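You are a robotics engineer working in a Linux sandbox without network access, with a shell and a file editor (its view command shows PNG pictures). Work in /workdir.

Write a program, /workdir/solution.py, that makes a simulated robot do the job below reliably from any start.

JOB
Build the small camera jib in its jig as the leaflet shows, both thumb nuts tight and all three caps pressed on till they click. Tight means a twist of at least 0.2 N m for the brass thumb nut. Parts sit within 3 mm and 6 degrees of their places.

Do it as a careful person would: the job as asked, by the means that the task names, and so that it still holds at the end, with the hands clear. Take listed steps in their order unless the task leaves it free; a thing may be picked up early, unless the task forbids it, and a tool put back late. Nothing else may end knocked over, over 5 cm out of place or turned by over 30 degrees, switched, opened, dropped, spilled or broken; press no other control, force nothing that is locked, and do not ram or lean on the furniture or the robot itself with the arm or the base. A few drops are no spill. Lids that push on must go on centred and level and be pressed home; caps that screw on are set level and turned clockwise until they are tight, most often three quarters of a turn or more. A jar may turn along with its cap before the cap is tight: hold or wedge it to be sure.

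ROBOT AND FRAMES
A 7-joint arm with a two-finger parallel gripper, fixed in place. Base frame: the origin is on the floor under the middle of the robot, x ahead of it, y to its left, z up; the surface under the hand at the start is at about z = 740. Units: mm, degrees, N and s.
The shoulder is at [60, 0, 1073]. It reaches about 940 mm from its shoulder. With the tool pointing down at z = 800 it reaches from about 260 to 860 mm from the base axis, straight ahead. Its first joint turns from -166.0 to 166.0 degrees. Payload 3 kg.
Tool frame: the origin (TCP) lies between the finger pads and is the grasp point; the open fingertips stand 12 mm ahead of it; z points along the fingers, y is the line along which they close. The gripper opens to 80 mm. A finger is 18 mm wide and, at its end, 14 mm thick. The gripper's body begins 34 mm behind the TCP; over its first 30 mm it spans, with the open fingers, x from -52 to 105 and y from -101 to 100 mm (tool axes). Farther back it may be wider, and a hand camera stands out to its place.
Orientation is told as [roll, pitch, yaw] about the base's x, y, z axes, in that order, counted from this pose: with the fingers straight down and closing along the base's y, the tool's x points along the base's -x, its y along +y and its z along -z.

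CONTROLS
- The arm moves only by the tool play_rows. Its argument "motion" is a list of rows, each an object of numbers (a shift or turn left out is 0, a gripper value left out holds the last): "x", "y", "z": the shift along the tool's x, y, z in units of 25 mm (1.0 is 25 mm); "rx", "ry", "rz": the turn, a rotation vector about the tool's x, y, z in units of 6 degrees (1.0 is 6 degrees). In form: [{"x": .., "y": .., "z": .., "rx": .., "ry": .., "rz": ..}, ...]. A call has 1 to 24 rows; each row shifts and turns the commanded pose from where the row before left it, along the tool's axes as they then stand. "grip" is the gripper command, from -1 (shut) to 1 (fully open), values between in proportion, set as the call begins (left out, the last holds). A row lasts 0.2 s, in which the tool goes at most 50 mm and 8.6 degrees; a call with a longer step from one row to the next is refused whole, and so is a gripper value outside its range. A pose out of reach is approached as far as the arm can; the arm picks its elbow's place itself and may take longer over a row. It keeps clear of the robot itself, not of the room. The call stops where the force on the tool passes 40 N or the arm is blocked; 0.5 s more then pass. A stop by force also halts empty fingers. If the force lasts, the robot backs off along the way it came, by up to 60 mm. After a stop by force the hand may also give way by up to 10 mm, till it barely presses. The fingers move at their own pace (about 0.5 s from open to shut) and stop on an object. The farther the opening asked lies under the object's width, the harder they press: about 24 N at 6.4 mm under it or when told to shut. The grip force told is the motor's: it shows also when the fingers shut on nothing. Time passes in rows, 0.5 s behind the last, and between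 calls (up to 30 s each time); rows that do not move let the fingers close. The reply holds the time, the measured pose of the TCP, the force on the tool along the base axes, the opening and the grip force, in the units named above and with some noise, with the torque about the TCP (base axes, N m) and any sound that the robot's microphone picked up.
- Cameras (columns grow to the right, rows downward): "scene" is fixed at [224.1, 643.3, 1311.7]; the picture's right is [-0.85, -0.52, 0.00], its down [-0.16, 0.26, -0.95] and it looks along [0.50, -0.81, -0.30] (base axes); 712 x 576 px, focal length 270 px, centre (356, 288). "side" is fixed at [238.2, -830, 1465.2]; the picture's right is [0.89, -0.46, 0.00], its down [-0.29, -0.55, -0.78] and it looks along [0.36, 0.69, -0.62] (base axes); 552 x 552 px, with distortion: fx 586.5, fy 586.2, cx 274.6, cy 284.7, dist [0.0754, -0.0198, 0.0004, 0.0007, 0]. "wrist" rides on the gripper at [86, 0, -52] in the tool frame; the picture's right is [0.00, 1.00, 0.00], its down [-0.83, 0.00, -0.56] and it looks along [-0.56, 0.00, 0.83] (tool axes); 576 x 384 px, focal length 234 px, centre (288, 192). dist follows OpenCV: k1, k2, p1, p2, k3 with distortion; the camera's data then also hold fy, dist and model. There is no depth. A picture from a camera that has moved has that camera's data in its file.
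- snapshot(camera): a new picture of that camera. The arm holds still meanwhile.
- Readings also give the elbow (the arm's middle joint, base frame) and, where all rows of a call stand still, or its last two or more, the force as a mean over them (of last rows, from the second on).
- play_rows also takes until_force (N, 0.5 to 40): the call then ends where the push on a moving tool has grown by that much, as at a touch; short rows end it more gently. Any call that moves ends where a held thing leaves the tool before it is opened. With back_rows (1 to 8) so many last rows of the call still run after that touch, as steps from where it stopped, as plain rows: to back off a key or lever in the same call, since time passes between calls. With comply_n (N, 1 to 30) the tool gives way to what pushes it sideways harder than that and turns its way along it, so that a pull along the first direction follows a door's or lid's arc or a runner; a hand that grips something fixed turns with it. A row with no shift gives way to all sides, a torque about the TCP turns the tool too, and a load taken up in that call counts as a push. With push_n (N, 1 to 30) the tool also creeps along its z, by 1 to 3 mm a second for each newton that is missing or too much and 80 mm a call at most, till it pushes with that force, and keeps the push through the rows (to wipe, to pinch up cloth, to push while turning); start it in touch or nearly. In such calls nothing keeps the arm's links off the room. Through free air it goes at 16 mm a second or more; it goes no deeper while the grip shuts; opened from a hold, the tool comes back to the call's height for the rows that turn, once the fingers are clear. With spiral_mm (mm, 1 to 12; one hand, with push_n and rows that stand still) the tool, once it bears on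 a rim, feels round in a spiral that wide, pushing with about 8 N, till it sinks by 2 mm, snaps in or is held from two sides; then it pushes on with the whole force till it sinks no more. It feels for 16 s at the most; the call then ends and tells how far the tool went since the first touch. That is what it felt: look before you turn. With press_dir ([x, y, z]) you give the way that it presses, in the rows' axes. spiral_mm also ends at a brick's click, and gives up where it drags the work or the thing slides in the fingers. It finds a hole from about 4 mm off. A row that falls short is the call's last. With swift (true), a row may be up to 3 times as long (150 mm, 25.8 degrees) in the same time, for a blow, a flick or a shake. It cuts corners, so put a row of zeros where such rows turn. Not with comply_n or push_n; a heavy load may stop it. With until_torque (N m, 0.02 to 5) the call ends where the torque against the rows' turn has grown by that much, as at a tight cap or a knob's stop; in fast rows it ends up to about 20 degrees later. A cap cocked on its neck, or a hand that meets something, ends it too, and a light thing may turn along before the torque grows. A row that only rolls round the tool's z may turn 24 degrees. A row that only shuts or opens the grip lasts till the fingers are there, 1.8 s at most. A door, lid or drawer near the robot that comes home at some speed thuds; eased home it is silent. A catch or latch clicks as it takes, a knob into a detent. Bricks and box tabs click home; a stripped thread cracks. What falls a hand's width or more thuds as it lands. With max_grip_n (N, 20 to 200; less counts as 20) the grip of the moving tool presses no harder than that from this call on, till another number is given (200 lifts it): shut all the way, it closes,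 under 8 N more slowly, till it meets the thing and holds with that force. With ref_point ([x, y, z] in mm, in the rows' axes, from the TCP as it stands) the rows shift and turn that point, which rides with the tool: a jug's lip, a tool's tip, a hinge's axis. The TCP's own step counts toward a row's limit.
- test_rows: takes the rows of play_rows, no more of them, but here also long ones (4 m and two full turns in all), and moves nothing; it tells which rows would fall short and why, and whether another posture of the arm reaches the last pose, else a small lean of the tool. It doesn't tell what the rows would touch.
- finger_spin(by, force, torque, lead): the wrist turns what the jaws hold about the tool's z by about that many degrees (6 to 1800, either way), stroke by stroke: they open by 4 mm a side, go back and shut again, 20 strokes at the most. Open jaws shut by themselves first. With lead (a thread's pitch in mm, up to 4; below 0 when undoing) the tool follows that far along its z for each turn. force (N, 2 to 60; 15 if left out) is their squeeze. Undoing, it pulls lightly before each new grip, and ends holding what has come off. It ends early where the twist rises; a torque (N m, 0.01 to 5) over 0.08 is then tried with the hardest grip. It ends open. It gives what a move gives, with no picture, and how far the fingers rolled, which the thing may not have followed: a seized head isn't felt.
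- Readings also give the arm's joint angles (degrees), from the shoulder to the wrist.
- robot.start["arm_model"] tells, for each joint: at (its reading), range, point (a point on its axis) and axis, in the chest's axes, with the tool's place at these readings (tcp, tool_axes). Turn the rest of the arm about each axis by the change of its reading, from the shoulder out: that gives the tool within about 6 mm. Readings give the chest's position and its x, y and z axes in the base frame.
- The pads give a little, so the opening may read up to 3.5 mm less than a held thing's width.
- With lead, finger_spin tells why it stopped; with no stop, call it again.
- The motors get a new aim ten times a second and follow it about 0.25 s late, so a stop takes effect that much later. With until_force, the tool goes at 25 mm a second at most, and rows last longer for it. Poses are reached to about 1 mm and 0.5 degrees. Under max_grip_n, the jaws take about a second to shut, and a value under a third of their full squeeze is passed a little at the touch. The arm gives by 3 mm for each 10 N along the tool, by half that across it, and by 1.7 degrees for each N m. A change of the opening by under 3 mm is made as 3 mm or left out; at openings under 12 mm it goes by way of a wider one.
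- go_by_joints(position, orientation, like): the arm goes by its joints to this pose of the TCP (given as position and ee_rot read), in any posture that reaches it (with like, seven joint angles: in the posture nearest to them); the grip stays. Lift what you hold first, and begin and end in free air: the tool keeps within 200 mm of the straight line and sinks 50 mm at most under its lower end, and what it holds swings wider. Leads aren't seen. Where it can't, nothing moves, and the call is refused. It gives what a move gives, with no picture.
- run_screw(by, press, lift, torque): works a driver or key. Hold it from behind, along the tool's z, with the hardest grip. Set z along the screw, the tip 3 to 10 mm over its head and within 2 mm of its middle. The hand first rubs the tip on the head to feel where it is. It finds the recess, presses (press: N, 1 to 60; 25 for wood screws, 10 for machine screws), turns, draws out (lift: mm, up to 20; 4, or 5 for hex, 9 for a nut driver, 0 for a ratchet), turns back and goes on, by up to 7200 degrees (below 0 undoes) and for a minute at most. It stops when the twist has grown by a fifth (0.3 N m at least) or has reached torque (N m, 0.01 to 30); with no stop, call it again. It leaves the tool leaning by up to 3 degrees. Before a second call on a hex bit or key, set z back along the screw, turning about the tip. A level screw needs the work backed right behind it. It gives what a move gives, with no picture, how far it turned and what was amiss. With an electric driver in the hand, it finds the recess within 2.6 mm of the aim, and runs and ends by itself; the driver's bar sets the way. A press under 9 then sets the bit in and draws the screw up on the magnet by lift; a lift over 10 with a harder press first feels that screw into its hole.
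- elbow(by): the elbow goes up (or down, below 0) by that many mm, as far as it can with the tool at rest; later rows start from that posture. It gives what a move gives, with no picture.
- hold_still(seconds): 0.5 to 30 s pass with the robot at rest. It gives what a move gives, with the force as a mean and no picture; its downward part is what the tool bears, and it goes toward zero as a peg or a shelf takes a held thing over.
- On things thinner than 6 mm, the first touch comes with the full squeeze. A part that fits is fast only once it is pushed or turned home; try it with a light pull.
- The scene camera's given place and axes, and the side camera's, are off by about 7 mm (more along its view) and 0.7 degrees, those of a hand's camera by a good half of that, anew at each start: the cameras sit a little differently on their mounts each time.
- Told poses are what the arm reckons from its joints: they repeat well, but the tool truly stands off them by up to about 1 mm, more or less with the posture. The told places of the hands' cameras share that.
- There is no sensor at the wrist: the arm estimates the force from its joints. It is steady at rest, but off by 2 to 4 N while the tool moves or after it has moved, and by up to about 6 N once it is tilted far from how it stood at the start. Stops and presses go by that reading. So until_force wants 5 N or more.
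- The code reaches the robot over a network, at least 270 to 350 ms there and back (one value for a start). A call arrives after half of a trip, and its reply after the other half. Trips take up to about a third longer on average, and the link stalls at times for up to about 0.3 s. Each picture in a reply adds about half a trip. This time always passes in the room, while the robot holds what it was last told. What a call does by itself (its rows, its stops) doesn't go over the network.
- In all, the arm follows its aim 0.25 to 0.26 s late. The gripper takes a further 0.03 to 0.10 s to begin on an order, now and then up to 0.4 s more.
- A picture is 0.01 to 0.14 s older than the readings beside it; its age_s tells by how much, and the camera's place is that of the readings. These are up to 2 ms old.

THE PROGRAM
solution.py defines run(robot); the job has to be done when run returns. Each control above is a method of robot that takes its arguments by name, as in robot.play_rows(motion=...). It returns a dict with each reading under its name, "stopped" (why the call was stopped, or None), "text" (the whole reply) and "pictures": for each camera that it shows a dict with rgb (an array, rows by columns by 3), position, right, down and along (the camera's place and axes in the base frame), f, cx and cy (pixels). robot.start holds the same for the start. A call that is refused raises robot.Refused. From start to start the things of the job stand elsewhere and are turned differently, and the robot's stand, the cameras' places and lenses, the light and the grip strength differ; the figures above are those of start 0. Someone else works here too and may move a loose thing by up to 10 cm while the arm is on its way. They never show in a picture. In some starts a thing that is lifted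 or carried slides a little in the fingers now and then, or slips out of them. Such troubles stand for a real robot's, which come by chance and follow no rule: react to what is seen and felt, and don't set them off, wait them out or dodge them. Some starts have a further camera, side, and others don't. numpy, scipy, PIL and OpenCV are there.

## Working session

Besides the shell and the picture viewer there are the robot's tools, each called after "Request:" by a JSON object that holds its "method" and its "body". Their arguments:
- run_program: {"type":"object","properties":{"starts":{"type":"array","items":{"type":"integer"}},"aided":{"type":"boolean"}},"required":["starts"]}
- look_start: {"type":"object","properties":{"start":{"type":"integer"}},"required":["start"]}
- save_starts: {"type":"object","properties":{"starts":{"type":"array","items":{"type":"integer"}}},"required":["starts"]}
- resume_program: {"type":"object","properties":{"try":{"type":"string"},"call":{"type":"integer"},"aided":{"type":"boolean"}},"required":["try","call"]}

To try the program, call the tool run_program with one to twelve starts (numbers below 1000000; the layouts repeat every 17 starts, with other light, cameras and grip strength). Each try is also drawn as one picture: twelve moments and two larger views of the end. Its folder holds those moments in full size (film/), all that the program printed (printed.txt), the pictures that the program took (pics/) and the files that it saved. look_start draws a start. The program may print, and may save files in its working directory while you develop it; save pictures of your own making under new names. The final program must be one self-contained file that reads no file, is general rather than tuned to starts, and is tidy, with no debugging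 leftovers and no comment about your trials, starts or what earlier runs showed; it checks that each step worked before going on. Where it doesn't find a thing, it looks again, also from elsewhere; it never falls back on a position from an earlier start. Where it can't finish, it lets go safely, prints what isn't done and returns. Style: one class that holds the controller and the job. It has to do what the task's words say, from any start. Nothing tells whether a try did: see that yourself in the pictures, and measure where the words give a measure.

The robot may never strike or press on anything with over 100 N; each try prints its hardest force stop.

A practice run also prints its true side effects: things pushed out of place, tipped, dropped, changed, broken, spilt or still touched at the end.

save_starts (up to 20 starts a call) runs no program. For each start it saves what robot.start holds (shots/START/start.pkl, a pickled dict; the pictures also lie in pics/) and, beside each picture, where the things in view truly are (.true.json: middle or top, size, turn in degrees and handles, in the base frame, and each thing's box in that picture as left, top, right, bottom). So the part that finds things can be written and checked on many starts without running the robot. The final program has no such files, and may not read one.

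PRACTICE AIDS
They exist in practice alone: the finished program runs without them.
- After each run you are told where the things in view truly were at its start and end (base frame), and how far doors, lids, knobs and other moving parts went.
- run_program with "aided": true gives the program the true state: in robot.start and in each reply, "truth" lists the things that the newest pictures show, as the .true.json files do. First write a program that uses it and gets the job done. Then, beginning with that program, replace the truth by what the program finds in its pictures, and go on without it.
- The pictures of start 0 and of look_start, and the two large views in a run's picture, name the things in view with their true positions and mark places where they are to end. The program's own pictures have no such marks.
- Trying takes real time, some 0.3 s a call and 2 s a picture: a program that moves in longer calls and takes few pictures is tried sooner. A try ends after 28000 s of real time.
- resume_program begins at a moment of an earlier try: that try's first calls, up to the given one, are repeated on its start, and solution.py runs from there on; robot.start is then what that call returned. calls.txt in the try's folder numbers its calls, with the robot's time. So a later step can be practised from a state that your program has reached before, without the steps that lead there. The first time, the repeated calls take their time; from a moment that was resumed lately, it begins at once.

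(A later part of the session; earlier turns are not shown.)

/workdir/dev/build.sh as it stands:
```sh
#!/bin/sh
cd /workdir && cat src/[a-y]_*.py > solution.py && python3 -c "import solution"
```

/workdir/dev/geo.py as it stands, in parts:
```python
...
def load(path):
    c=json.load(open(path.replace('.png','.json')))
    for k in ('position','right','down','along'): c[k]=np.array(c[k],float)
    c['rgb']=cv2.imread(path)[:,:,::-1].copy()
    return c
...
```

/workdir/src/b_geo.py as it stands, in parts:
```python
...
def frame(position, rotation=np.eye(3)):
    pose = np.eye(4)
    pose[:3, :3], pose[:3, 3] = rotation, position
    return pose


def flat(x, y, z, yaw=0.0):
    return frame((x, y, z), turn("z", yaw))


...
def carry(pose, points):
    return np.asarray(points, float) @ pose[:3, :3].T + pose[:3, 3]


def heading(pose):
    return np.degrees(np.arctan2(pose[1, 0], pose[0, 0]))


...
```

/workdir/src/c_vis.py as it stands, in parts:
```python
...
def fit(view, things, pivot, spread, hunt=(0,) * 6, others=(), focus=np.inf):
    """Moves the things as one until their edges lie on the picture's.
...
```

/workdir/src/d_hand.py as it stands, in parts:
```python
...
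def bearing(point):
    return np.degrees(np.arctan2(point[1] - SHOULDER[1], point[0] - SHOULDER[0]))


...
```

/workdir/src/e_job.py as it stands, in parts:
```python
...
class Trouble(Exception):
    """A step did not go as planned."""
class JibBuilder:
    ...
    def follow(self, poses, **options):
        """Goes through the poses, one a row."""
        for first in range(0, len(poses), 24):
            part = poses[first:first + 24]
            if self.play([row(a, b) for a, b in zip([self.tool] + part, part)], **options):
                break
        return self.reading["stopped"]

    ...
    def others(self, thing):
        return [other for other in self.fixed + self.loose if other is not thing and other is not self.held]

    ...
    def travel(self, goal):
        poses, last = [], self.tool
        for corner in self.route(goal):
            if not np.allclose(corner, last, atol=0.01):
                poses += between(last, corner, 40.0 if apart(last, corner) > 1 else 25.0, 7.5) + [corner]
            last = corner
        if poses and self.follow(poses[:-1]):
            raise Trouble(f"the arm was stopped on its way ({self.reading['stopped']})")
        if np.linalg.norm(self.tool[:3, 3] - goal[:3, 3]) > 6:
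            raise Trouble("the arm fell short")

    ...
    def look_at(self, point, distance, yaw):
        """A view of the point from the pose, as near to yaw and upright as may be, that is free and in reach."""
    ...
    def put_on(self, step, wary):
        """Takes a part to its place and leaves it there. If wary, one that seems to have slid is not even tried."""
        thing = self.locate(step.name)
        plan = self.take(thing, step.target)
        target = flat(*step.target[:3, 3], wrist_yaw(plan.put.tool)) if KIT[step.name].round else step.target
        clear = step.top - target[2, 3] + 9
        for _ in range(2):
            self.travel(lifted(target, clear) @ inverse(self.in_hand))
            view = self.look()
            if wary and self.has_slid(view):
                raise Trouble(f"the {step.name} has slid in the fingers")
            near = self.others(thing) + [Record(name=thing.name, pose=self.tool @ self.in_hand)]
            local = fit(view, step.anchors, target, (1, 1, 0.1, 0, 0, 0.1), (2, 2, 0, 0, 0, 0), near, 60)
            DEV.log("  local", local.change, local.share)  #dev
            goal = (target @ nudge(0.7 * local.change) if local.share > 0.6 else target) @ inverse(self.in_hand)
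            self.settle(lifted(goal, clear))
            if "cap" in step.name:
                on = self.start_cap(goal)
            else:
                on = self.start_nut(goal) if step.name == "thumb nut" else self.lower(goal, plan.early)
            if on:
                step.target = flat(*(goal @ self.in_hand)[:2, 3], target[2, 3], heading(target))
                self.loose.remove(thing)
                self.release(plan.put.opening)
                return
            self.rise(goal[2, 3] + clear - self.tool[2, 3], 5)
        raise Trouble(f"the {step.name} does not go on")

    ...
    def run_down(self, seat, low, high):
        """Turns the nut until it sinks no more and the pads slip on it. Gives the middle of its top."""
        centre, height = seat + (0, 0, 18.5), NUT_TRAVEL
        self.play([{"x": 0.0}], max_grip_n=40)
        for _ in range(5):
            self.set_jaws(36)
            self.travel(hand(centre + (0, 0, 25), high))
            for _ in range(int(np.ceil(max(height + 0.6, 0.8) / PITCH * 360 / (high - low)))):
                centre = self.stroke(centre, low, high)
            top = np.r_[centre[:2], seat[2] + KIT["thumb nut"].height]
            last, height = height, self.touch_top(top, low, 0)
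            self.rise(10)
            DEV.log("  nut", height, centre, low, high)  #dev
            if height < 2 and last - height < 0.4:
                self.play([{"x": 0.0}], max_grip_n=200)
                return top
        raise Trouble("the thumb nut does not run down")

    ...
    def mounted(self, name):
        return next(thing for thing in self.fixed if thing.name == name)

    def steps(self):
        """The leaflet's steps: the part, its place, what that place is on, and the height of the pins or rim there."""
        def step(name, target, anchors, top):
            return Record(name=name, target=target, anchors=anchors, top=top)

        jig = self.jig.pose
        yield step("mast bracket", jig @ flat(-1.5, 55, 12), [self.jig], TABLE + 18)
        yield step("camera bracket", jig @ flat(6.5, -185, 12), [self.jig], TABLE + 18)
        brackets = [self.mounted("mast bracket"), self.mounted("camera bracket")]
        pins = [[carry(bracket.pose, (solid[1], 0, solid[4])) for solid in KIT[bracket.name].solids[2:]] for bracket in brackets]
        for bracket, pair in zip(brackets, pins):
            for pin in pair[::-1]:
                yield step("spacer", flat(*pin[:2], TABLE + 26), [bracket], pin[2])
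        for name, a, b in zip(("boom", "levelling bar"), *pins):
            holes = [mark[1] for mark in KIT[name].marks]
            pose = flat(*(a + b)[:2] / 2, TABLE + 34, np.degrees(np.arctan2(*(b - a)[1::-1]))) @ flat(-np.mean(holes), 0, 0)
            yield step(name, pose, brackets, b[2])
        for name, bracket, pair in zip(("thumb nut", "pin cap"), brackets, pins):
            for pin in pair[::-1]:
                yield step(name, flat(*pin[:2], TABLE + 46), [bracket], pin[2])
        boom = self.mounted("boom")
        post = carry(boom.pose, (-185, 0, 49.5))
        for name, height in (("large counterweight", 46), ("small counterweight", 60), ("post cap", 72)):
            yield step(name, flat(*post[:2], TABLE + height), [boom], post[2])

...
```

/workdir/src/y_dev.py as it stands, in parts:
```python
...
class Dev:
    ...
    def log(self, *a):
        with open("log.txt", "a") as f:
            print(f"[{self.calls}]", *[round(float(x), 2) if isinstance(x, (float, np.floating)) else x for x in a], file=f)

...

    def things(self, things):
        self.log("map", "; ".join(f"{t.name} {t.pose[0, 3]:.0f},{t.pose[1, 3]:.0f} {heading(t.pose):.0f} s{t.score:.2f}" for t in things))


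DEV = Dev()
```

View /tmp/m1.png

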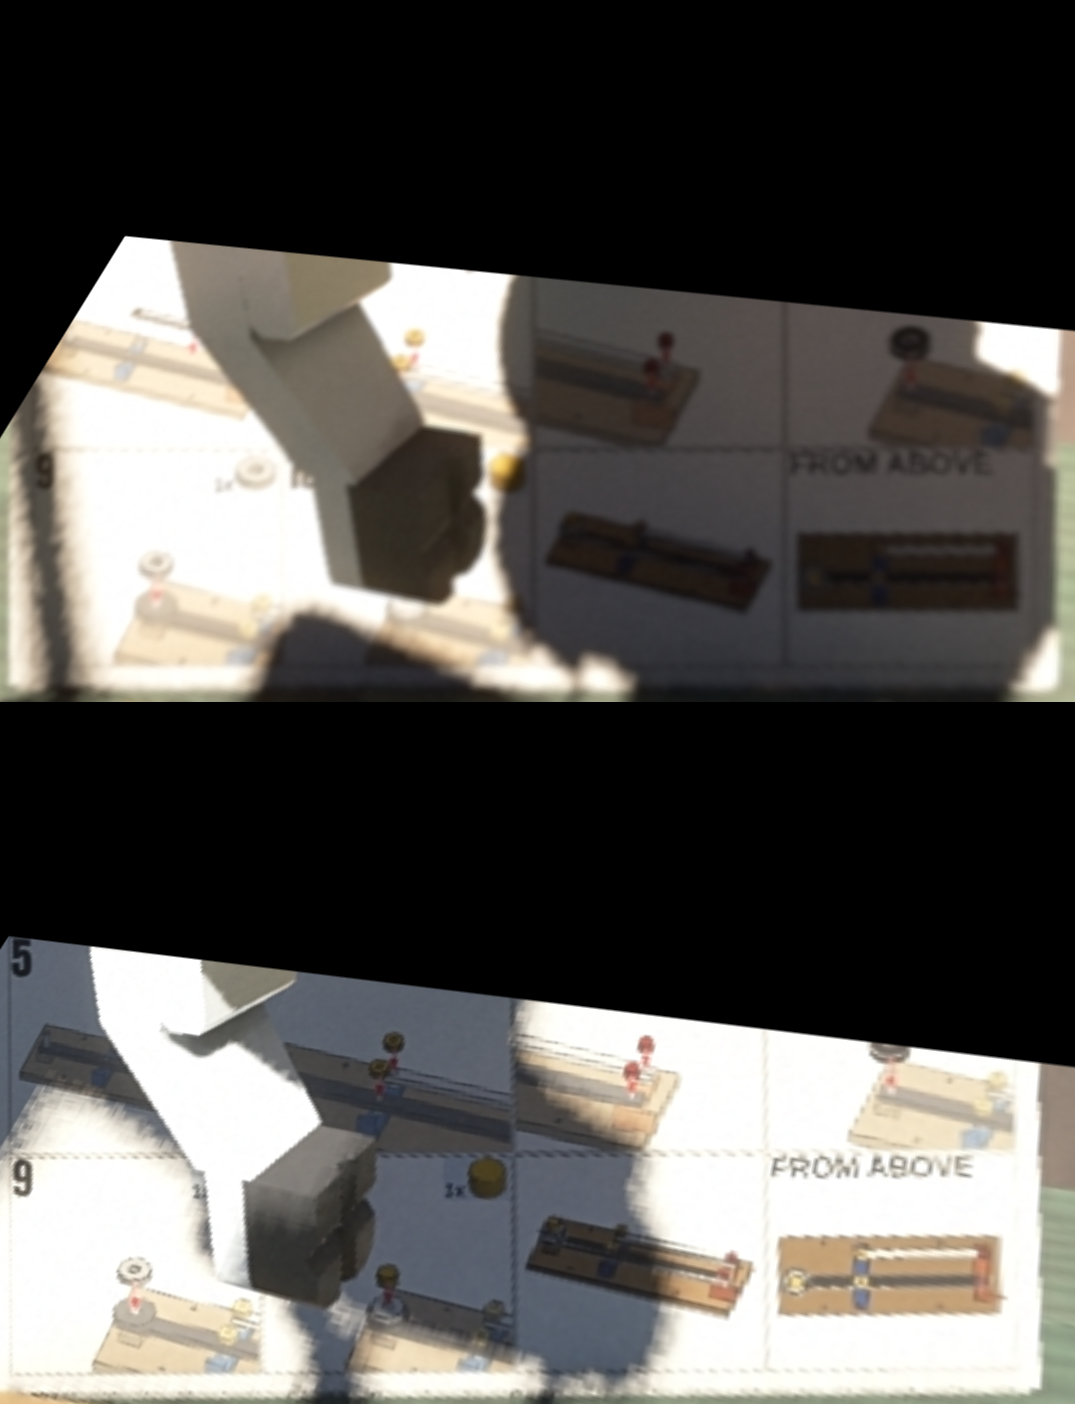

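```bash
cd /workdir && grep -h -B2 "TROUBLE.*slipped" runs/022_*/log.txt | grep -v "^--" | sed -E 's/F \[.*\] w/w/; s/ +/ /g' | cut -c1-130 | paste - - - | cut -c1-260; grep -h -o "'heard': '[^']*'" runs/02[12]*/log.txt | sort | uniq -c; grep -h " jig " runs/02[12]_*/log.txt | sed -E 's/array|np.float64//g; s/ +/ /g' | python3 -c "
import sys,re,numpy as np
T=[(968,-99,-85),(946,-179,-93),(982,-176,-77),(994,-29,-86),(998,6,-81),(1030,-89,-91),(1015,-171,-89),(982,-78,-76),(983,-165,-98),(957,-171,-84),(984,-71,-101),(995,-182,-96),(972,-251,-90),(991,-21,-95),(994,-224,-101),(969,-43,-82),(963,-150,-95)]
for l,t in zip(sys.stdin,T):
    v=[float(x) for x in re.findall(r'-?\d+\.\d*',l)]
    a=np.radians(t[2]+90); d=np.array(t[:2])-v[4:6]
    print(np.round([v[0],v[1],v[3]],1),'leaflet',np.round([d@(np.cos(a),np.sin(a)),d@(-np.sin(a),np.cos(a)),v[7]-t[2]-90],0),end='; ')
"; python3 -c "
import pickle
print({tuple(pickle.load(open(f'/workdir/shots/{k}/start.pkl','rb'))['chest position']) for k in range(17)})
print([pickle.load(open(f'/workdir/shots/{k}/start.pkl','rb'))['arm_model'] for k in (0,)])
" | cut -c1-900
```

```text
[138] > grip=-1 [623.1, -459.1, 754.4] [0.3, -0.2, -44.7] w 20.7 37.4 	[139] > [676.8, -391.1, 819.3] [-0.3, 0.3, -23.7] w 0.0 25.8 STOP row 7: the held thing left the tool 	[139] TROUBLE the spacer slipped out of the fingers
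[161] > grip=-1 [616.8, -188.6, 756.9] [0.0, -0.1, -92.2] w 17.5 27.3 	[162] > [616.5, -188.2, 822.4] [0.0, -0.1, -92.1] w 0.0 20.8 STOP row 4: the held thing left the tool 	[162] TROUBLE the levelling bar slipped out of the fingers
[409] > grip=-1 [579.2, 31.8, 757.1] [-0.2, 0.0, 0.2] w 25.3 26.5 	[410] > [613.8, 8.1, 820.2] [-0.1, 0.2, 0.3] w 0.0 21.6 STOP row 6: the held thing left the tool 	[410] TROUBLE the thumb nut slipped out of the fingers
[697] > grip=-1 [524.4, 210.5, 754.8] [0.2, -0.2, 29.6] w 43.5 27.3 	[698] > [633.7, 131.8, 847.1] [0.2, -0.1, 14.5] w 0.0 18.8 STOP row 9: the held thing left the tool ('EXTRA', {'heard': 'thud'})	[698] TROUBLE the small counterweight slipped out of the finge
[179] > grip=-1 [636.2, -118.5, 756.0] [0.3, -0.1, -87.9] w 17.5 40.6 	[180] > [635.2, -118.6, 822.6] [0.3, 0.0, -87.9] w 0.0 28.9 STOP row 4: the held thing left the tool 	[180] TROUBLE the levelling bar slipped out of the fingers
[239] > [577.4, 33.4, 777.0] [0.0, 0.1, 9.2] w 10.1 0.0 	[240] > until_force=7 [577.3, 33.4, 777.2] [0.0, 0.2, 9.2] w 0.0 24.1 STOP row 1: the held thing left the tool 	[240] TROUBLE the thumb nut slipped out of the fingers
[146] > grip=-1 [517.5, -113.2, 755.1] [0.0, -0.1, -75.6] w 24.9 25.4 	[147] > [539.4, -113.1, 821.7] [0.1, -0.2, -77.1] w 0.0 14.2 STOP row 5: the held thing left the tool 	[147] TROUBLE the boom slipped out of the fingers
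[239] > [579.8, 30.3, 779.4] [-0.1, -12.1, -7.3] w 13.8 0.1 	[240] > until_force=7 [579.6, 30.4, 779.2] [-0.1, -12.1, -7.3] w 0.0 15.4 STOP row 1: the held thing left the tool 	[240] TROUBLE the thumb nut slipped out of the fingers
     51 'heard': 'snap'
      1 'heard': 'thud'
[ 750.9 -129.6   -0. ] leaflet [83. -3. -0.]; [ 7.500e+02 -1.306e+02  1.000e-01] leaflet [82.  6.  1.]; [ 7.487e+02 -1.300e+02 -1.000e-01] leaflet [86.  1. -0.]; [ 749.8 -130.6    0. ] leaflet [87.  2.  0.]; [ 7.496e+02 -1.301e+02 -2.000e-01] leaflet [84.  2.  0.]; [ 7.501e+02 -1.302e+02 -1.000e-01] leaflet [86.  1. -0.]; [ 751.  -129.8   -0. ] leaflet [86.  3.  1.]; [ 7.496e+02 -1.299e+02  1.000e-01] leaflet [83. 10. -0.]; [ 7.493e+02 -1.307e+02  1.000e-01] leaflet [84.  3.  1.]; [ 749.2 -130.7    0. ] leaflet [86.  1. -0.]; [ 749.9 -131.     0. ] leaflet [85.  6. -0.]; [ 748.6 -130.     0. ] leaflet [85. -5. -1.]; [ 7.493e+02 -1.286e+02  1.000e-01] leaflet [85. -1. -0.]; [ 748.8 -129.1   -0. ] leaflet [85. -2.  0.]; [ 7.490e+02 -1.299e+02  1.000e-01] leaflet [85. -4. -1.]; [ 7.509e+02 -1.300e+02 -1.000e-01] leaflet [85.  1. -0.]; [ 7.502e+02 -1.292e+02  2.000e-01] leaflet [87.  4.  0.]; {(0.1, 0.0, 1072.8), (-0.0, 0.2, 1073.0), (-0.2, 0.0, 1073.1), (0.1, 0.0, 1073.0), (0.0, -0.1, 1073.0), (0.1, -0.0, 1073.1), (0.0, 0.0, 1073.1), (-0.2, -0.0, 1072.9), (-0.1, 0.0, 1073.0), (-0.1, 0.1, 1073.0), (0.0, 0.1, 1073.0), (0.1, 0.1, 1072.9), (0.0, -0.3, 1072.9), (-0.1, -0.1, 1073.1), (-0.1, 0.1, 1072.9)}
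[{'at': [0.54, -31.61, 0.81, 149.32, 0.48, 62.22, 0.97], 'range': [[-164.0, 164.0], [-99.0, 99.0], [-164.0, 164.0], [6.0, 174.0], [-164.0, 164.0], [-33.0, 179.0], [-209.0, 119.0]], 'point': [[60.0, 0.0, 0.0], [60.0, 0.0, 0.0], [-105.6, -1.6, 269.1], [-35.4, 0.3, 312.4], [342.9, 7.6, 206.8], [342.9, 7.6, 206.8], [431.0, 9.2, 100.0]], 'axis': [[0.0, 0.0, 1.0], [-0.0095, 1.0, 0.0], [-0.5241, -0.005, 0.8516], [-0.0215, 0.9997, -0.0074], [0.8852, 0.0156, -0.465], [-0.0176, 0.9998, 0.0001], [0.0013, 0.0001, -1.0]], 'slides': [False, False, False, False, False, False, False], 'tcp': [431.1, 9.2, 0.0], 'tool_axes': [[-1.0, -0.0007, -0.0013], [-0.0007, 1.0, 0.0001], [0.0013, 0.0001, -1.0]]}]
```

```bash
cd /workdir && python3 - <<'EOF'
p='/workdir/src/e_job.py'; s=open(p).read()
def rep(a,b):
    global s
    assert s.count(a)==1,a
    s=s.replace(a,b)
rep("max_grip_n=40","max_grip_n=34")
rep('''                step.target = flat(*(goal @ self.in_hand)[:2, 3], target[2, 3], heading(target))
''','''                felt = (goal + self.tool)[:2, 3] / 2 + (goal[:3, :3] @ self.in_hand[:3, 3])[:2]
                step.target = flat(*felt, target[2, 3], heading(target))
''')
rep('''        boom = self.mounted("boom")
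        post = carry(boom.pose, (-185, 0, 49.5))
''','''        boom = self.mounted("boom")
        post = self.find_post(boom)
''')
rep('''    def steps(self):''','''    def find_post(self, boom):
        """The top of the boom's post, measured anew: the boom's play on its pins shows most at that end."""
        top = (-185, 0, 49.5)
        post = frame(carry(boom.pose, top) - (0, 0, 30))
        for off in (0, 60):
            view = self.look_at(post[:3, 3], 140, bearing(post[:3, 3]) + off)
            seen = fit(view, [boom], post, (3, 3, 0.1, 0, 0, 0.3), (4, 4, 0, 0, 0, 0), self.others(boom), 40)
            DEV.log("  post", seen.change, seen.share)  #dev
            if seen.share > 0.6:
                boom.pose = seen.motion @ boom.pose
                break
        return carry(boom.pose, top)

    def steps(self):''')
rep('''            last = corner
        if poses and''','''            last = corner
        DEV.drop(self, poses)  #dev
        if poses and''')
open(p,'w').write(s)
p='/workdir/src/y_dev.py'; s=open(p).read()
s=s.replace('''    def things(self''','''    DROPS = True
    dropped = set()

    def drop(self, b, poses):
        """Rehearses a slip: lets go in the middle of a carry, once a step."""
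        if not self.DROPS or not b.held or len(b.fixed) in self.dropped or len(poses) < 6:
            return
        if not self.dropped:
            self.rng = np.random.default_rng(int(1000 * b.jig.pose[0, 3]))
        self.dropped.add(len(b.fixed))
        if self.rng.random() < 0.35:
            return
        n = int(self.rng.integers(3, len(poses) - 1))
        b.follow(poses[:max(1, n - 3)])
        name, b.held = b.held.name, None
        b.follow(poses[max(1, n - 3):n + 1], grip=float(np.clip((b.opening + 6) / 40 - 1, -1, 1)))
        self.log("DROP", name, poses[max(0, n - 3)][:3, 3])
        raise Trouble(f"dropped {name}")

    def things(self''')
open(p,'w').write(s)
EOF
sh dev/build.sh
```

```text
(no output)
```

Request:
{"method": "run_program", "body": {"starts": [34,35,36,37], "aided": true}}

```text
start 34: the program ran to its end; ended at 1905 s after 968 calls; force stops 12, the hardest at 41 N; side effects: none; picture: runs/023_start34/film.png
truly, at the start (base frame, mm): mast bracket middle [795.0, 184.0, 761.0], turned -88.0 degrees; camera bracket middle [801.0, -435.0, 763.0], turned -87.0 degrees; spacer middle [460.0, -314.0, 744.0], turned -64.0 degrees; spacer middle [521.0, -427.0, 744.0], turned -110.0 degrees; spacer middle [557.0, -381.0, 744.0], turned -95.0 degrees; spacer middle [640.0, -414.0, 744.0], turned -101.0 degrees; jib boom middle [543.0, -129.0, 765.0], turned -96.0 degrees; leveling bar middle [629.0, -110.0, 746.0], turned -87.0 degrees; large counterweight middle [551.0, 124.0, 747.0], turned -94.0 degrees; small counterweight middle [594.0, 259.0, 746.0], turned -59.0 degrees; brass thumb nut middle [683.0, 128.0, 748.0], turned -122.0 degrees; pin cap middle [697.0, -553.0, 747.0], turned -111.0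 degrees; brass thumb nut middle [751.0, 278.0, 748.0], turned -114.0 degrees; pin cap middle [700.0, -512.0, 747.0], turned -103.0 degrees; post cap middle [703.0, 258.0, 748.0], turned -93.0 degrees
truly, at the end (base frame, mm): mast bracket middle [748.0, -75.0, 773.0], turned -90.0 degrees; camera bracket middle [756.0, -331.0, 775.0], turned -90.0 degrees; spacer middle [739.0, -75.0, 770.0], turned -21.0 degrees; spacer middle [738.0, -315.0, 770.0], turned -65.0 degrees; spacer middle [794.0, -315.0, 770.0], turned -64.0 degrees; spacer middle [794.0, -75.0, 770.0], turned -86.0 degrees; jib boom middle [738.0, -130.0, 799.0], turned -90.0 degrees; leveling bar middle [793.0, -195.0, 780.0], turned -90.0 degrees; large counterweight middle [739.0, 56.0, 793.0], turned -49.0 degrees; small counterweight middle [738.0, 56.0, 806.0], turned -87.0 degrees; brass thumb nut middle [738.0, -75.0, 794.0], turned 18.0 degrees; pin cap middle [738.0, -315.0, 794.0], turned -106.0 degrees; brass thumb nut middle [793.0, -75.0, 794.0], turned -155.0 degrees; pin cap middle [793.0, -315.0, 794.0], turned -73.0 degrees; post cap middle [738.0, 55.0, 821.0], turned -144.0 degrees; leaflet middle [968.0, -99.0, 873.0], turned -85.0 degrees
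Trying the camera bracket again: dropped camera bracket.
Trying the spacer again: dropped spacer.
Trying the spacer again: dropped spacer.
Trying the spacer again: dropped spacer.
Trying the boom again: dropped boom.
Trying the thumb nut again: dropped thumb nut.
Trying the thumb nut again: dropped thumb nut.
Trying the pin cap again: dropped pin cap.
Trying the large counterweight again: dropped large counterweight.
Trying the small counterweight again: dropped small counterweight.
Trying the post cap again: dropped post cap.
The jib is built.

start 35: the program ran to its end; ended at 1245 s after 535 calls; force stops 0; side effects: none; picture: runs/023_start35/film.png
truly, at the start (base frame, mm): mast bracket middle [838.0, 165.0, 761.0], turned -82.0 degrees; camera bracket middle [760.0, -402.0, 763.0], turned -98.0 degrees; spacer middle [610.0, -324.0, 744.0], turned -71.0 degrees; spacer middle [511.0, -457.0, 744.0], turned -119.0 degrees; spacer middle [639.0, -375.0, 744.0], turned -69.0 degrees; spacer middle [692.0, -481.0, 744.0], turned -113.0 degrees; jib boom middle [535.0, -193.0, 765.0], turned -90.0 degrees; leveling bar middle [634.0, -52.0, 746.0], turned -78.0 degrees; large counterweight middle [569.0, 133.0, 747.0], turned -55.0 degrees; small counterweight middle [538.0, 257.0, 746.0], turned -84.0 degrees; brass thumb nut middle [861.0, 261.0, 748.0], turned -127.0 degrees; pin cap middle [650.0, -561.0, 747.0], turned -77.0 degrees; brass thumb nut middle [691.0, 134.0, 748.0], turned -99.0 degrees; pin cap middle [738.0, -518.0, 747.0], turned -115.0 degrees; post cap middle [743.0, 223.0, 748.0], turned -109.0 degrees
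truly, at the end (base frame, mm): mast bracket middle [811.0, 138.0, 752.0], turned -47.0 degrees; camera bracket middle [760.0, -402.0, 763.0], turned -98.0 degrees; spacer middle [610.0, -324.0, 744.0], turned -71.0 degrees; spacer middle [511.0, -457.0, 744.0], turned -119.0 degrees; spacer middle [639.0, -375.0, 744.0], turned -69.0 degrees; spacer middle [692.0, -481.0, 744.0], turned -113.0 degrees; jib boom middle [535.0, -193.0, 765.0], turned -90.0 degrees; leveling bar middle [634.0, -52.0, 746.0], turned -78.0 degrees; large counterweight middle [569.0, 133.0, 747.0], turned -55.0 degrees; small counterweight middle [538.0, 257.0, 746.0], turned -84.0 degrees; brass thumb nut middle [861.0, 261.0, 748.0], turned -127.0 degrees; pin cap middle [650.0, -561.0, 747.0], turned -77.0 degrees; brass thumb nut middle [691.0, 134.0, 748.0], turned -99.0 degrees; pin cap middle [738.0, -518.0, 747.0], turned -115.0 degrees; post cap middle [743.0, 223.0, 748.0], turned -109.0 degrees; leaflet middle [946.0, -179.0, 873.0], turned -93.0 degrees
Trying the mast bracket again: dropped mast bracket.
Trying the mast bracket again: no mast bracket was found.
Trying the mast bracket again: no mast bracket was found.
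Trying the mast bracket again: no mast bracket was found.
Trying the mast bracket again: no mast bracket was found.
Trying the mast bracket again: no mast bracket was found.
Trying the mast bracket again: no mast bracket was found.
Stopped, since the mast bracket could not be mounted. Not mounted: 1 x boom, 1 x levelling bar, 1 x mast bracket, 1 x camera bracket, 1 x large counterweight, 1 x small counterweight, 1 x post cap, 2 x thumb nut, 2 x pin cap, 4 x spacer.

start 36: the program ran to its end; ended at 650 s after 347 calls; force stops 0; side effects: none; picture: runs/023_start36/film.png
truly, at the start (base frame, mm): mast bracket middle [818.0, 165.0, 761.0], turned -95.0 degrees; camera bracket middle [820.0, -469.0, 763.0], turned -106.0 degrees; spacer middle [497.0, -328.0, 744.0], turned -80.0 degrees; spacer middle [487.0, -424.0, 744.0], turned -96.0 degrees; spacer middle [605.0, -382.0, 744.0], turned -126.0 degrees; spacer middle [556.0, -385.0, 744.0], turned -93.0 degrees; jib boom middle [541.0, -99.0, 765.0], turned -79.0 degrees; leveling bar middle [633.0, -200.0, 746.0], turned -95.0 degrees; large counterweight middle [592.0, 165.0, 747.0], turned -86.0 degrees; small counterweight middle [665.0, 155.0, 746.0], turned -99.0 degrees; brass thumb nut middle [741.0, 222.0, 748.0], turned -98.0 degrees; pin cap middle [527.0, -512.0, 747.0], turned -129.0 degrees; brass thumb nut middle [878.0, 241.0, 748.0], turned -69.0 degrees; pin cap middle [732.0, -429.0, 747.0], turned -97.0 degrees; post cap middle [748.0, 107.0, 748.0], turned -73.0 degrees
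truly, at the end (base frame, mm): mast bracket middle [813.0, 126.0, 762.0], turned -96.0 degrees; camera bracket middle [820.0, -469.0, 763.0], turned -106.0 degrees; spacer middle [497.0, -328.0, 744.0], turned -80.0 degrees; spacer middle [487.0, -424.0, 744.0], turned -96.0 degrees; spacer middle [605.0, -382.0, 744.0], turned -126.0 degrees; spacer middle [556.0, -385.0, 744.0], turned -93.0 degrees; jib boom middle [541.0, -99.0, 765.0], turned -79.0 degrees; leveling bar middle [633.0, -200.0, 746.0], turned -95.0 degrees; large counterweight middle [592.0, 165.0, 747.0], turned -86.0 degrees; small counterweight middle [665.0, 155.0, 746.0], turned -99.0 degrees; brass thumb nut middle [741.0, 222.0, 748.0], turned -98.0 degrees; pin cap middle [527.0, -512.0, 747.0], turned -129.0 degrees; brass thumb nut middle [878.0, 241.0, 748.0], turned -69.0 degrees; pin cap middle [732.0, -429.0, 747.0], turned -97.0 degrees; post cap middle [745.0, 104.0, 748.0], turned -73.0 degrees; leaflet middle [982.0, -176.0, 873.0], turned -77.0 degrees
Trying the mast bracket again: dropped mast bracket.
Trying the mast bracket again: the mast bracket cannot be gripped.
Trying the mast bracket again: the mast bracket cannot be gripped.
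Trying the mast bracket again: the mast bracket cannot be gripped.
Trying the mast bracket again: the mast bracket cannot be gripped.
Trying the mast bracket again: the mast bracket cannot be gripped.
Trying the mast bracket again: the mast bracket cannot be gripped.
Stopped, since the mast bracket could not be mounted. Not mounted: 1 x boom, 1 x levelling bar, 1 x mast bracket, 1 x camera bracket, 1 x large counterweight, 1 x small counterweight, 1 x post cap, 2 x thumb nut, 2 x pin cap, 4 x spacer.

start 37: the program ran to its end; ended at 918 s after 408 calls; force stops 0; side effects: none; picture: runs/023_start37/film.png
truly, at the start (base frame, mm): mast bracket middle [831.0, 156.0, 761.0], turned -122.0 degrees; camera bracket middle [750.0, -450.0, 763.0], turned -88.0 degrees; spacer middle [590.0, -294.0, 744.0], turned -99.0 degrees; spacer middle [445.0, -336.0, 744.0], turned -64.0 degrees; spacer middle [522.0, -372.0, 744.0], turned -124.0 degrees; spacer middle [597.0, -444.0, 744.0], turned -107.0 degrees; jib boom middle [535.0, -101.0, 765.0], turned -91.0 degrees; leveling bar middle [627.0, -53.0, 746.0], turned -103.0 degrees; large counterweight middle [473.0, 18.0, 747.0], turned -86.0 degrees; small counterweight middle [686.0, 125.0, 746.0], turned -95.0 degrees; brass thumb nut middle [630.0, 124.0, 748.0], turned -101.0 degrees; pin cap middle [628.0, -517.0, 747.0], turned -92.0 degrees; brass thumb nut middle [822.0, 242.0, 748.0], turned -110.0 degrees; pin cap middle [717.0, -528.0, 747.0], turned -76.0 degrees; post cap middle [537.0, 166.0, 748.0], turned -117.0 degrees
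truly, at the end (base frame, mm): mast bracket middle [762.0, -63.0, 772.0], turned -98.0 degrees; camera bracket middle [750.0, -450.0, 763.0], turned -88.0 degrees; spacer middle [590.0, -294.0, 744.0], turned -99.0 degrees; spacer middle [445.0, -336.0, 744.0], turned -64.0 degrees; spacer middle [522.0, -372.0, 744.0], turned -124.0 degrees; spacer middle [597.0, -444.0, 744.0], turned -107.0 degrees; jib boom middle [535.0, -101.0, 765.0], turned -91.0 degrees; leveling bar middle [627.0, -53.0, 746.0], turned -103.0 degrees; large counterweight middle [473.0, 18.0, 747.0], turned -86.0 degrees; small counterweight middle [686.0, 125.0, 746.0], turned -95.0 degrees; brass thumb nut middle [630.0, 124.0, 748.0], turned -101.0 degrees; pin cap middle [628.0, -517.0, 747.0], turned -92.0 degrees; brass thumb nut middle [822.0, 242.0, 748.0], turned -110.0 degrees; pin cap middle [717.0, -528.0, 747.0], turned -76.0 degrees; post cap middle [537.0, 166.0, 748.0], turned -117.0 degrees; leaflet middle [1015.0, -172.0, 873.0], turned -89.0 degrees
Trying the mast bracket again: the mast bracket does not go on.
Trying the mast bracket again: the arm fell short.
Trying the mast bracket again: the mast bracket slipped out of the fingers.
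Trying the mast bracket again: no mast bracket was found.
Trying the mast bracket again: no mast bracket was found.
Trying the mast bracket again: no mast bracket was found.
Trying the mast bracket again: no mast bracket was found.
Stopped, since the mast bracket could not be mounted. Not mounted: 1 x boom, 1 x levelling bar, 1 x mast bracket, 1 x camera bracket, 1 x large counterweight, 1 x small counterweight, 1 x post cap, 2 x thumb nut, 2 x pin cap, 4 x spacer.
```

```bash
cd /workdir; ls; ls runs | tail -8; wc -l src/*.py; grep -v "  > " runs/023_start37/log.txt | head -80
```

```text
dev
pics
runs
shots
solution.py
src
start0
022_start30
022_start31
022_start32
022_start33
023_start34
023_start35
023_start36
023_start37
   56 src/a_head.py
  143 src/b_geo.py
  336 src/c_vis.py
  102 src/d_hand.py
  624 src/e_job.py
   57 src/y_dev.py
 1318 total
[23] jig [('jig', array([ 749.88, -128.73,  740.  ]), np.float64(0.005829471599172813)), ('leaflet', array([ 931.87, -174.72,  740.  ]), np.float64(1.3829793038865623))]
[23] map boom 535,-99 -91 s0.65; levelling bar 626,-52 77 s0.55; mast bracket 831,157 -33 s0.64; camera bracket 749,-433 3 s0.51; large counterweight 472,20 0 s0.64; small counterweight 685,126 0 s0.64; post cap 537,168 -0 s0.58; thumb nut 630,125 -0 s0.73; thumb nut 822,243 0 s0.64; pin cap 627,-515 0 s0.76; pin cap 717,-527 -0 s0.67; spacer 521,-371 -0 s0.82; spacer 590,-293 -0 s0.74; spacer 597,-443 -0 s0.66; spacer 445,-335 -0 s0.61
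[23] STEP mast bracket t 42.6
[26]   seen mast bracket [830.67 156.92 740.  ] -32.46 0.72 was [831.16 156.95 740.  ]
[26]   pick mast bracket -8 8.2 lean 0 yaw -32.46 0.01 open 41 early 0 cost 13.24
[29]   still [-0.11 -0.14 -0.    0.    0.    0.02] 0.89
[33]   hold [ 1.5   0.35  0.05 -0.04  0.33 -0.5 ] 0.49 wide [ 0.47  0.53  3.88  0.14  3.06 -0.21] 0.72 shift 7.84
[33]   local [-0.06  0.26 -0.01  0.   -0.   -0.02] 0.75
[36]   down [ 0.93 -0.75 10.12]
[37]   spiral : it sank and bears again, or is held from two sides; the commanded pose is now the measured one
[37]   down [-0.37 -1.55  4.22]
[38]   down [-0.47 -1.65  4.12]
[41]   hold [-0.3   0.24  0.07 -0.04  0.07 -0.02] 0.49 wide [ 0.06  0.13  3.82  0.02 -0.01 -0.01] 0.71 shift 3.84
[41]   local [ 0.2   0.29 -0.01  0.   -0.   -0.01] 0.73
[44]   down [0.85 0.13 9.52]
[45]   spiral : it sank and bears again, or is held from two sides; the commanded pose is now the measured one
[45]   down [-0.45 -2.47  3.72]
[46]   down [-0.35 -2.47  3.72]
[47] TROUBLE the mast bracket does not go on
[64] map boom 535,-98 -91 s0.62; levelling bar 626,-52 77 s0.47; mast bracket 832,158 -33 s0.61; camera bracket 749,-433 3 s0.50; large counterweight 472,20 0 s0.63; small counterweight 686,126 0 s0.66; post cap 537,168 -0 s0.57; thumb nut 630,125 -0 s0.72; thumb nut 822,243 0 s0.66; pin cap 627,-515 0 s0.75; pin cap 716,-527 0 s0.73; spacer 521,-371 -0 s0.81; spacer 590,-293 -0 s0.76; spacer 597,-443 -0 s0.65; spacer 445,-335 -0 s0.59
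[67]   seen mast bracket [831.14 157.31 740.  ] -32.41 0.69 was [831.97 157.51 740.  ]
[67]   pick mast bracket -8 8.2 lean 0 yaw -32.41 0.01 open 41 early 0 cost 13.24
[70]   still [-0.12  0.06  0.    0.    0.   -0.04] 0.88
[73] TROUBLE the arm fell short
[74] TROUBLE the mast bracket slipped out of the fingers
[89] map boom 535,-99 -91 s0.62; levelling bar 626,-51 77 s0.45; camera bracket 749,-433 3 s0.51; large counterweight 473,20 0 s0.62; small counterweight 685,126 0 s0.64; post cap 537,168 -0 s0.58; thumb nut 630,125 -0 s0.75; thumb nut 822,243 0 s0.66; pin cap 627,-515 0 s0.79; pin cap 717,-527 0 s0.72; spacer 521,-371 -0 s0.82; spacer 590,-293 0 s0.73; spacer 597,-443 -0 s0.65; spacer 445,-335 -0 s0.58
[92]   check mast bracket [2.57 0.51 0.01 0.01 0.01 0.02] 0.39
[94]   check mast bracket [-1.69  0.96  0.   -0.    0.01  0.08] 0.18
[100] map 
[113] map boom 535,-99 -91 s0.63; levelling bar 626,-52 77 s0.51; camera bracket 749,-433 2 s0.55; large counterweight 472,19 0 s0.70; small counterweight 686,127 0 s0.71; post cap 537,167 0 s0.64; thumb nut 630,126 0 s0.71; thumb nut 823,243 -0 s0.71; pin cap 627,-515 0 s0.73; pin cap 716,-526 0 s0.62; spacer 590,-293 -0 s0.80; spacer 522,-371 -0 s0.73; spacer 597,-443 -0 s0.67; spacer 445,-335 -0 s0.58
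[119] map 
[132] map boom 536,-99 -91 s0.63; levelling bar 626,-52 77 s0.42; camera bracket 749,-432 2 s0.64; large counterweight 472,19 -0 s0.76; small counterweight 685,126 0 s0.67; post cap 537,167 -0 s0.65; thumb nut 630,125 0 s0.71; thumb nut 822,243 0 s0.63; pin cap 628,-516 0 s0.82; pin cap 717,-527 0 s0.72; spacer 521,-371 -0 s0.72; spacer 590,-293 0 s0.68; spacer 597,-443 -0 s0.64; spacer 445,-335 -0 s0.59
[138] map 
[151] map boom 535,-99 -91 s0.79; levelling bar 626,-51 77 s0.48; camera bracket 749,-433 2 s0.61; large counterweight 472,19 0 s0.68; small counterweight 685,127 0 s0.64; post cap 537,168 -0 s0.67; thumb nut 822,243 0 s0.75; thumb nut 630,126 0 s0.70; pin cap 628,-514 0 s0.67; pin cap 716,-526 0 s0.57; spacer 590,-293 0 s0.75; spacer 597,-442 -0 s0.75; spacer 522,-371 -0 s0.67; spacer 445,-335 -0 s0.58
[157] map 
[157] TROUBLE no mast bracket was found
[172] map boom 535,-98 -91 s0.60; levelling bar 626,-52 77 s0.48; camera bracket 749,-433 3 s0.51; large counterweight 472,20 0 s0.64; small counterweight 685,126 0 s0.65; post cap 537,168 -0 s0.61; thumb nut 630,125 -0 s0.73; thumb nut 822,243 0 s0.68; pin cap 717,-527 0 s0.74; pin cap 627,-515 0 s0.69; spacer 521,-371 -0 s0.79; spacer 590,-293 -0 s0.71; spacer 597,-443 -0 s0.67; spacer 445,-335 0 s0.60
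[175]   check mast bracket [2.29 0.28 0.01 0.01 0.01 0.15] 0.39
[177]   check mast bracket [-1.83  0.75  0.   -0.    0.01  0.23] 0.2
[183] map 
[196] map boom 535,-98 -91 s0.61; levelling bar 626,-52 77 s0.51; camera bracket 749,-433 2 s0.54; large counterweight 472,19 0 s0.72; small counterweight 685,127 0 s0.71; post cap 537,168 0 s0.63; thumb nut 630,126 0 s0.74; thumb nut 822,243 -0 s0.71; pin cap 628,-514 0 s0.76; pin cap 716,-526 -0 s0.61; spacer 590,-293 -0 s0.82; spacer 522,-371 0 s0.75; spacer 597,-443 -0 s0.68; spacer 445,-335 -0 s0.59
[202] map 
[215] map boom 535,-99 -91 s0.58; levelling bar 626,-52 77 s0.43; camera bracket 750,-432 2 s0.62; large counterweight 472,19 -0 s0.77; small counterweight 685,126 -0 s0.73; post cap 537,167 -0 s0.65; thumb nut 630,125 0 s0.71; thumb nut 822,243 0 s0.68; pin cap 628,-516 0 s0.77; pin cap 717,-528 0 s0.74; spacer 521,-371 0 s0.69; spacer 597,-443 -0 s0.63; spacer 590,-293 -0 s0.63; spacer 445,-335 0 s0.56
[221] map 
[234] map boom 535,-99 -91 s0.78; levelling bar 627,-52 77 s0.51; camera bracket 750,-433 2 s0.59; large counterweight 472,20 0 s0.70; small counterweight 685,126 -0 s0.67; post cap 537,168 -0 s0.66; thumb nut 822,243 0 s0.72; thumb nut 630,126 0 s0.67; pin cap 628,-514 0 s0.69; pin cap 716,-526 0 s0.61; spacer 590,-293 -0 s0.77; spacer 597,-442 -0 s0.70; spacer 522,-371 -0 s0.64; spacer 445,-335 -0 s0.60
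[240] map 
[240] TROUBLE no mast bracket was found
[255] map boom 535,-98 -91 s0.63; levelling bar 626,-52 77 s0.46; camera bracket 749,-433 3 s0.51; large counterweight 472,20 0 s0.65; small counterweight 685,126 0 s0.63; post cap 537,168 -0 s0.56; thumb nut 630,125 -0 s0.74; thumb nut 822,243 0 s0.65; pin cap 628,-515 0 s0.75; pin cap 717,-528 0 s0.72; spacer 522,-371 -0 s0.79; spacer 590,-293 -0 s0.72; spacer 597,-443 -0 s0.66; spacer 445,-335 0 s0.58
[258]   check mast bracket [2.04 0.24 0.01 0.01 0.01 0.5 ] 0.29
[260]   check mast bracket [-1.84  2.15  0.   -0.    0.01 -0.46] 0.22
[266] map 
[279] map boom 535,-99 -91 s0.63; levelling bar 626,-52 77 s0.50; camera bracket 749,-433 2 s0.53; large counterweight 472,20 0 s0.72; small counterweight 685,127 0 s0.67; post cap 537,167 0 s0.62; thumb nut 630,126 0 s0.72; thumb nut 822,243 -0 s0.70; pin cap 716,-526 0 s0.67; pin cap 627,-514 0 s0.65; spacer 590,-293 -0 s0.85; spacer 522,-371 0 s0.73; spacer 597,-442 -0 s0.68; spacer 445,-335 -0 s0.63
[285] map 
[298] map boom 535,-99 -91 s0.63; levelling bar 626,-52 77 s0.41; camera bracket 749,-432 2 s0.60; large counterweight 472,19 -0 s0.71; small counterweight 685,126 -0 s0.72; post cap 537,167 -0 s0.60; thumb nut 630,125 0 s0.71; thumb nut 822,243 0 s0.63; pin cap 628,-516 0 s0.77; pin cap 717,-528 0 s0.69; spacer 590,-293 0 s0.73; spacer 521,-371 -0 s0.67; spacer 597,-443 -0 s0.64; spacer 445,-335 -0 s0.57
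[304] map 
[317] map boom 535,-99 -91 s0.80; levelling bar 626,-52 77 s0.48; camera bracket 749,-433 2 s0.51; large counterweight 472,20 0 s0.70; small counterweight 685,126 0 s0.65; post cap 537,168 -0 s0.67; thumb nut 823,243 0 s0.75; thumb nut 630,125 0 s0.69; pin cap 715,-526 0 s0.58; pin cap 628,-514 0 s0.58; spacer 590,-293 -0 s0.76; spacer 597,-442 -0 s0.75; spacer 522,-371 -0 s0.71; spacer 445,-335 -0 s0.62
[323] map 
[323] TROUBLE no mast bracket was found
[338] map boom 535,-99 -91 s0.62; levelling bar 626,-52 77 s0.47; camera bracket 750,-433 3 s0.44; large counterweight 472,20 0 s0.67; small counterweight 685,126 0 s0.63; post cap 537,168 -0 s0.58; thumb nut 630,126 -0 s0.73; thumb nut 822,243 0 s0.67; pin cap 628,-515 0 s0.75; pin cap 717,-527 0 s0.72; spacer 521,-371 -0 s0.76; spacer 590,-293 -0 s0.74; spacer 596,-443 -0 s0.68; spacer 445,-335 0 s0.59
[341]   check mast bracket [1.87 0.29 0.01 0.01 0.01 0.15] 0.36
[343]   check mast bracket [-1.81  2.39  0.   -0.    0.01  0.15] 0.21
[349] map 
[362] map boom 535,-99 -91 s0.65; levelling bar 626,-52 77 s0.51; camera bracket 749,-433 2 s0.55; large counterweight 472,19 0 s0.74; small counterweight 685,127 0 s0.72; post cap 537,167 0 s0.64; thumb nut 630,126 0 s0.73; thumb nut 823,243 -0 s0.72; pin cap 627,-514 0 s0.70; pin cap 715,-527 0 s0.58; spacer 590,-293 -0 s0.79; spacer 521,-371 0 s0.71; spacer 596,-443 0 s0.69; spacer 445,-335 -0 s0.59
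[368] map 
[381] map boom 535,-99 -91 s0.66; levelling bar 626,-52 77 s0.43; camera bracket 749,-432 2 s0.63; large counterweight 472,19 -0 s0.75; small counterweight 685,126 0 s0.75; post cap 536,167 -0 s0.64; thumb nut 630,126 0 s0.71; thumb nut 822,243 0 s0.63; pin cap 628,-515 0 s0.76; pin cap 716,-527 0 s0.71; spacer 590,-293 0 s0.76; spacer 521,-371 -0 s0.69; spacer 596,-442 -0 s0.64; spacer 445,-335 0 s0.57
[387] map 
[400] map boom 535,-99 -91 s0.79; levelling bar 627,-52 77 s0.52; camera bracket 749,-432 2 s0.55; large counterweight 472,19 0 s0.71; small counterweight 685,126 0 s0.65; post cap 537,167 -0 s0.69; thumb nut 822,242 -0 s0.73; thumb nut 630,125 0 s0.67; pin cap 628,-514 0 s0.64; pin cap 715,-526 0 s0.60; spacer 597,-442 -0 s0.77; spacer 590,-293 -0 s0.76; spacer 522,-371 -0 s0.68; spacer 445,-335 -0 s0.61
[406] map 
[406] TROUBLE no mast bracket was found
```

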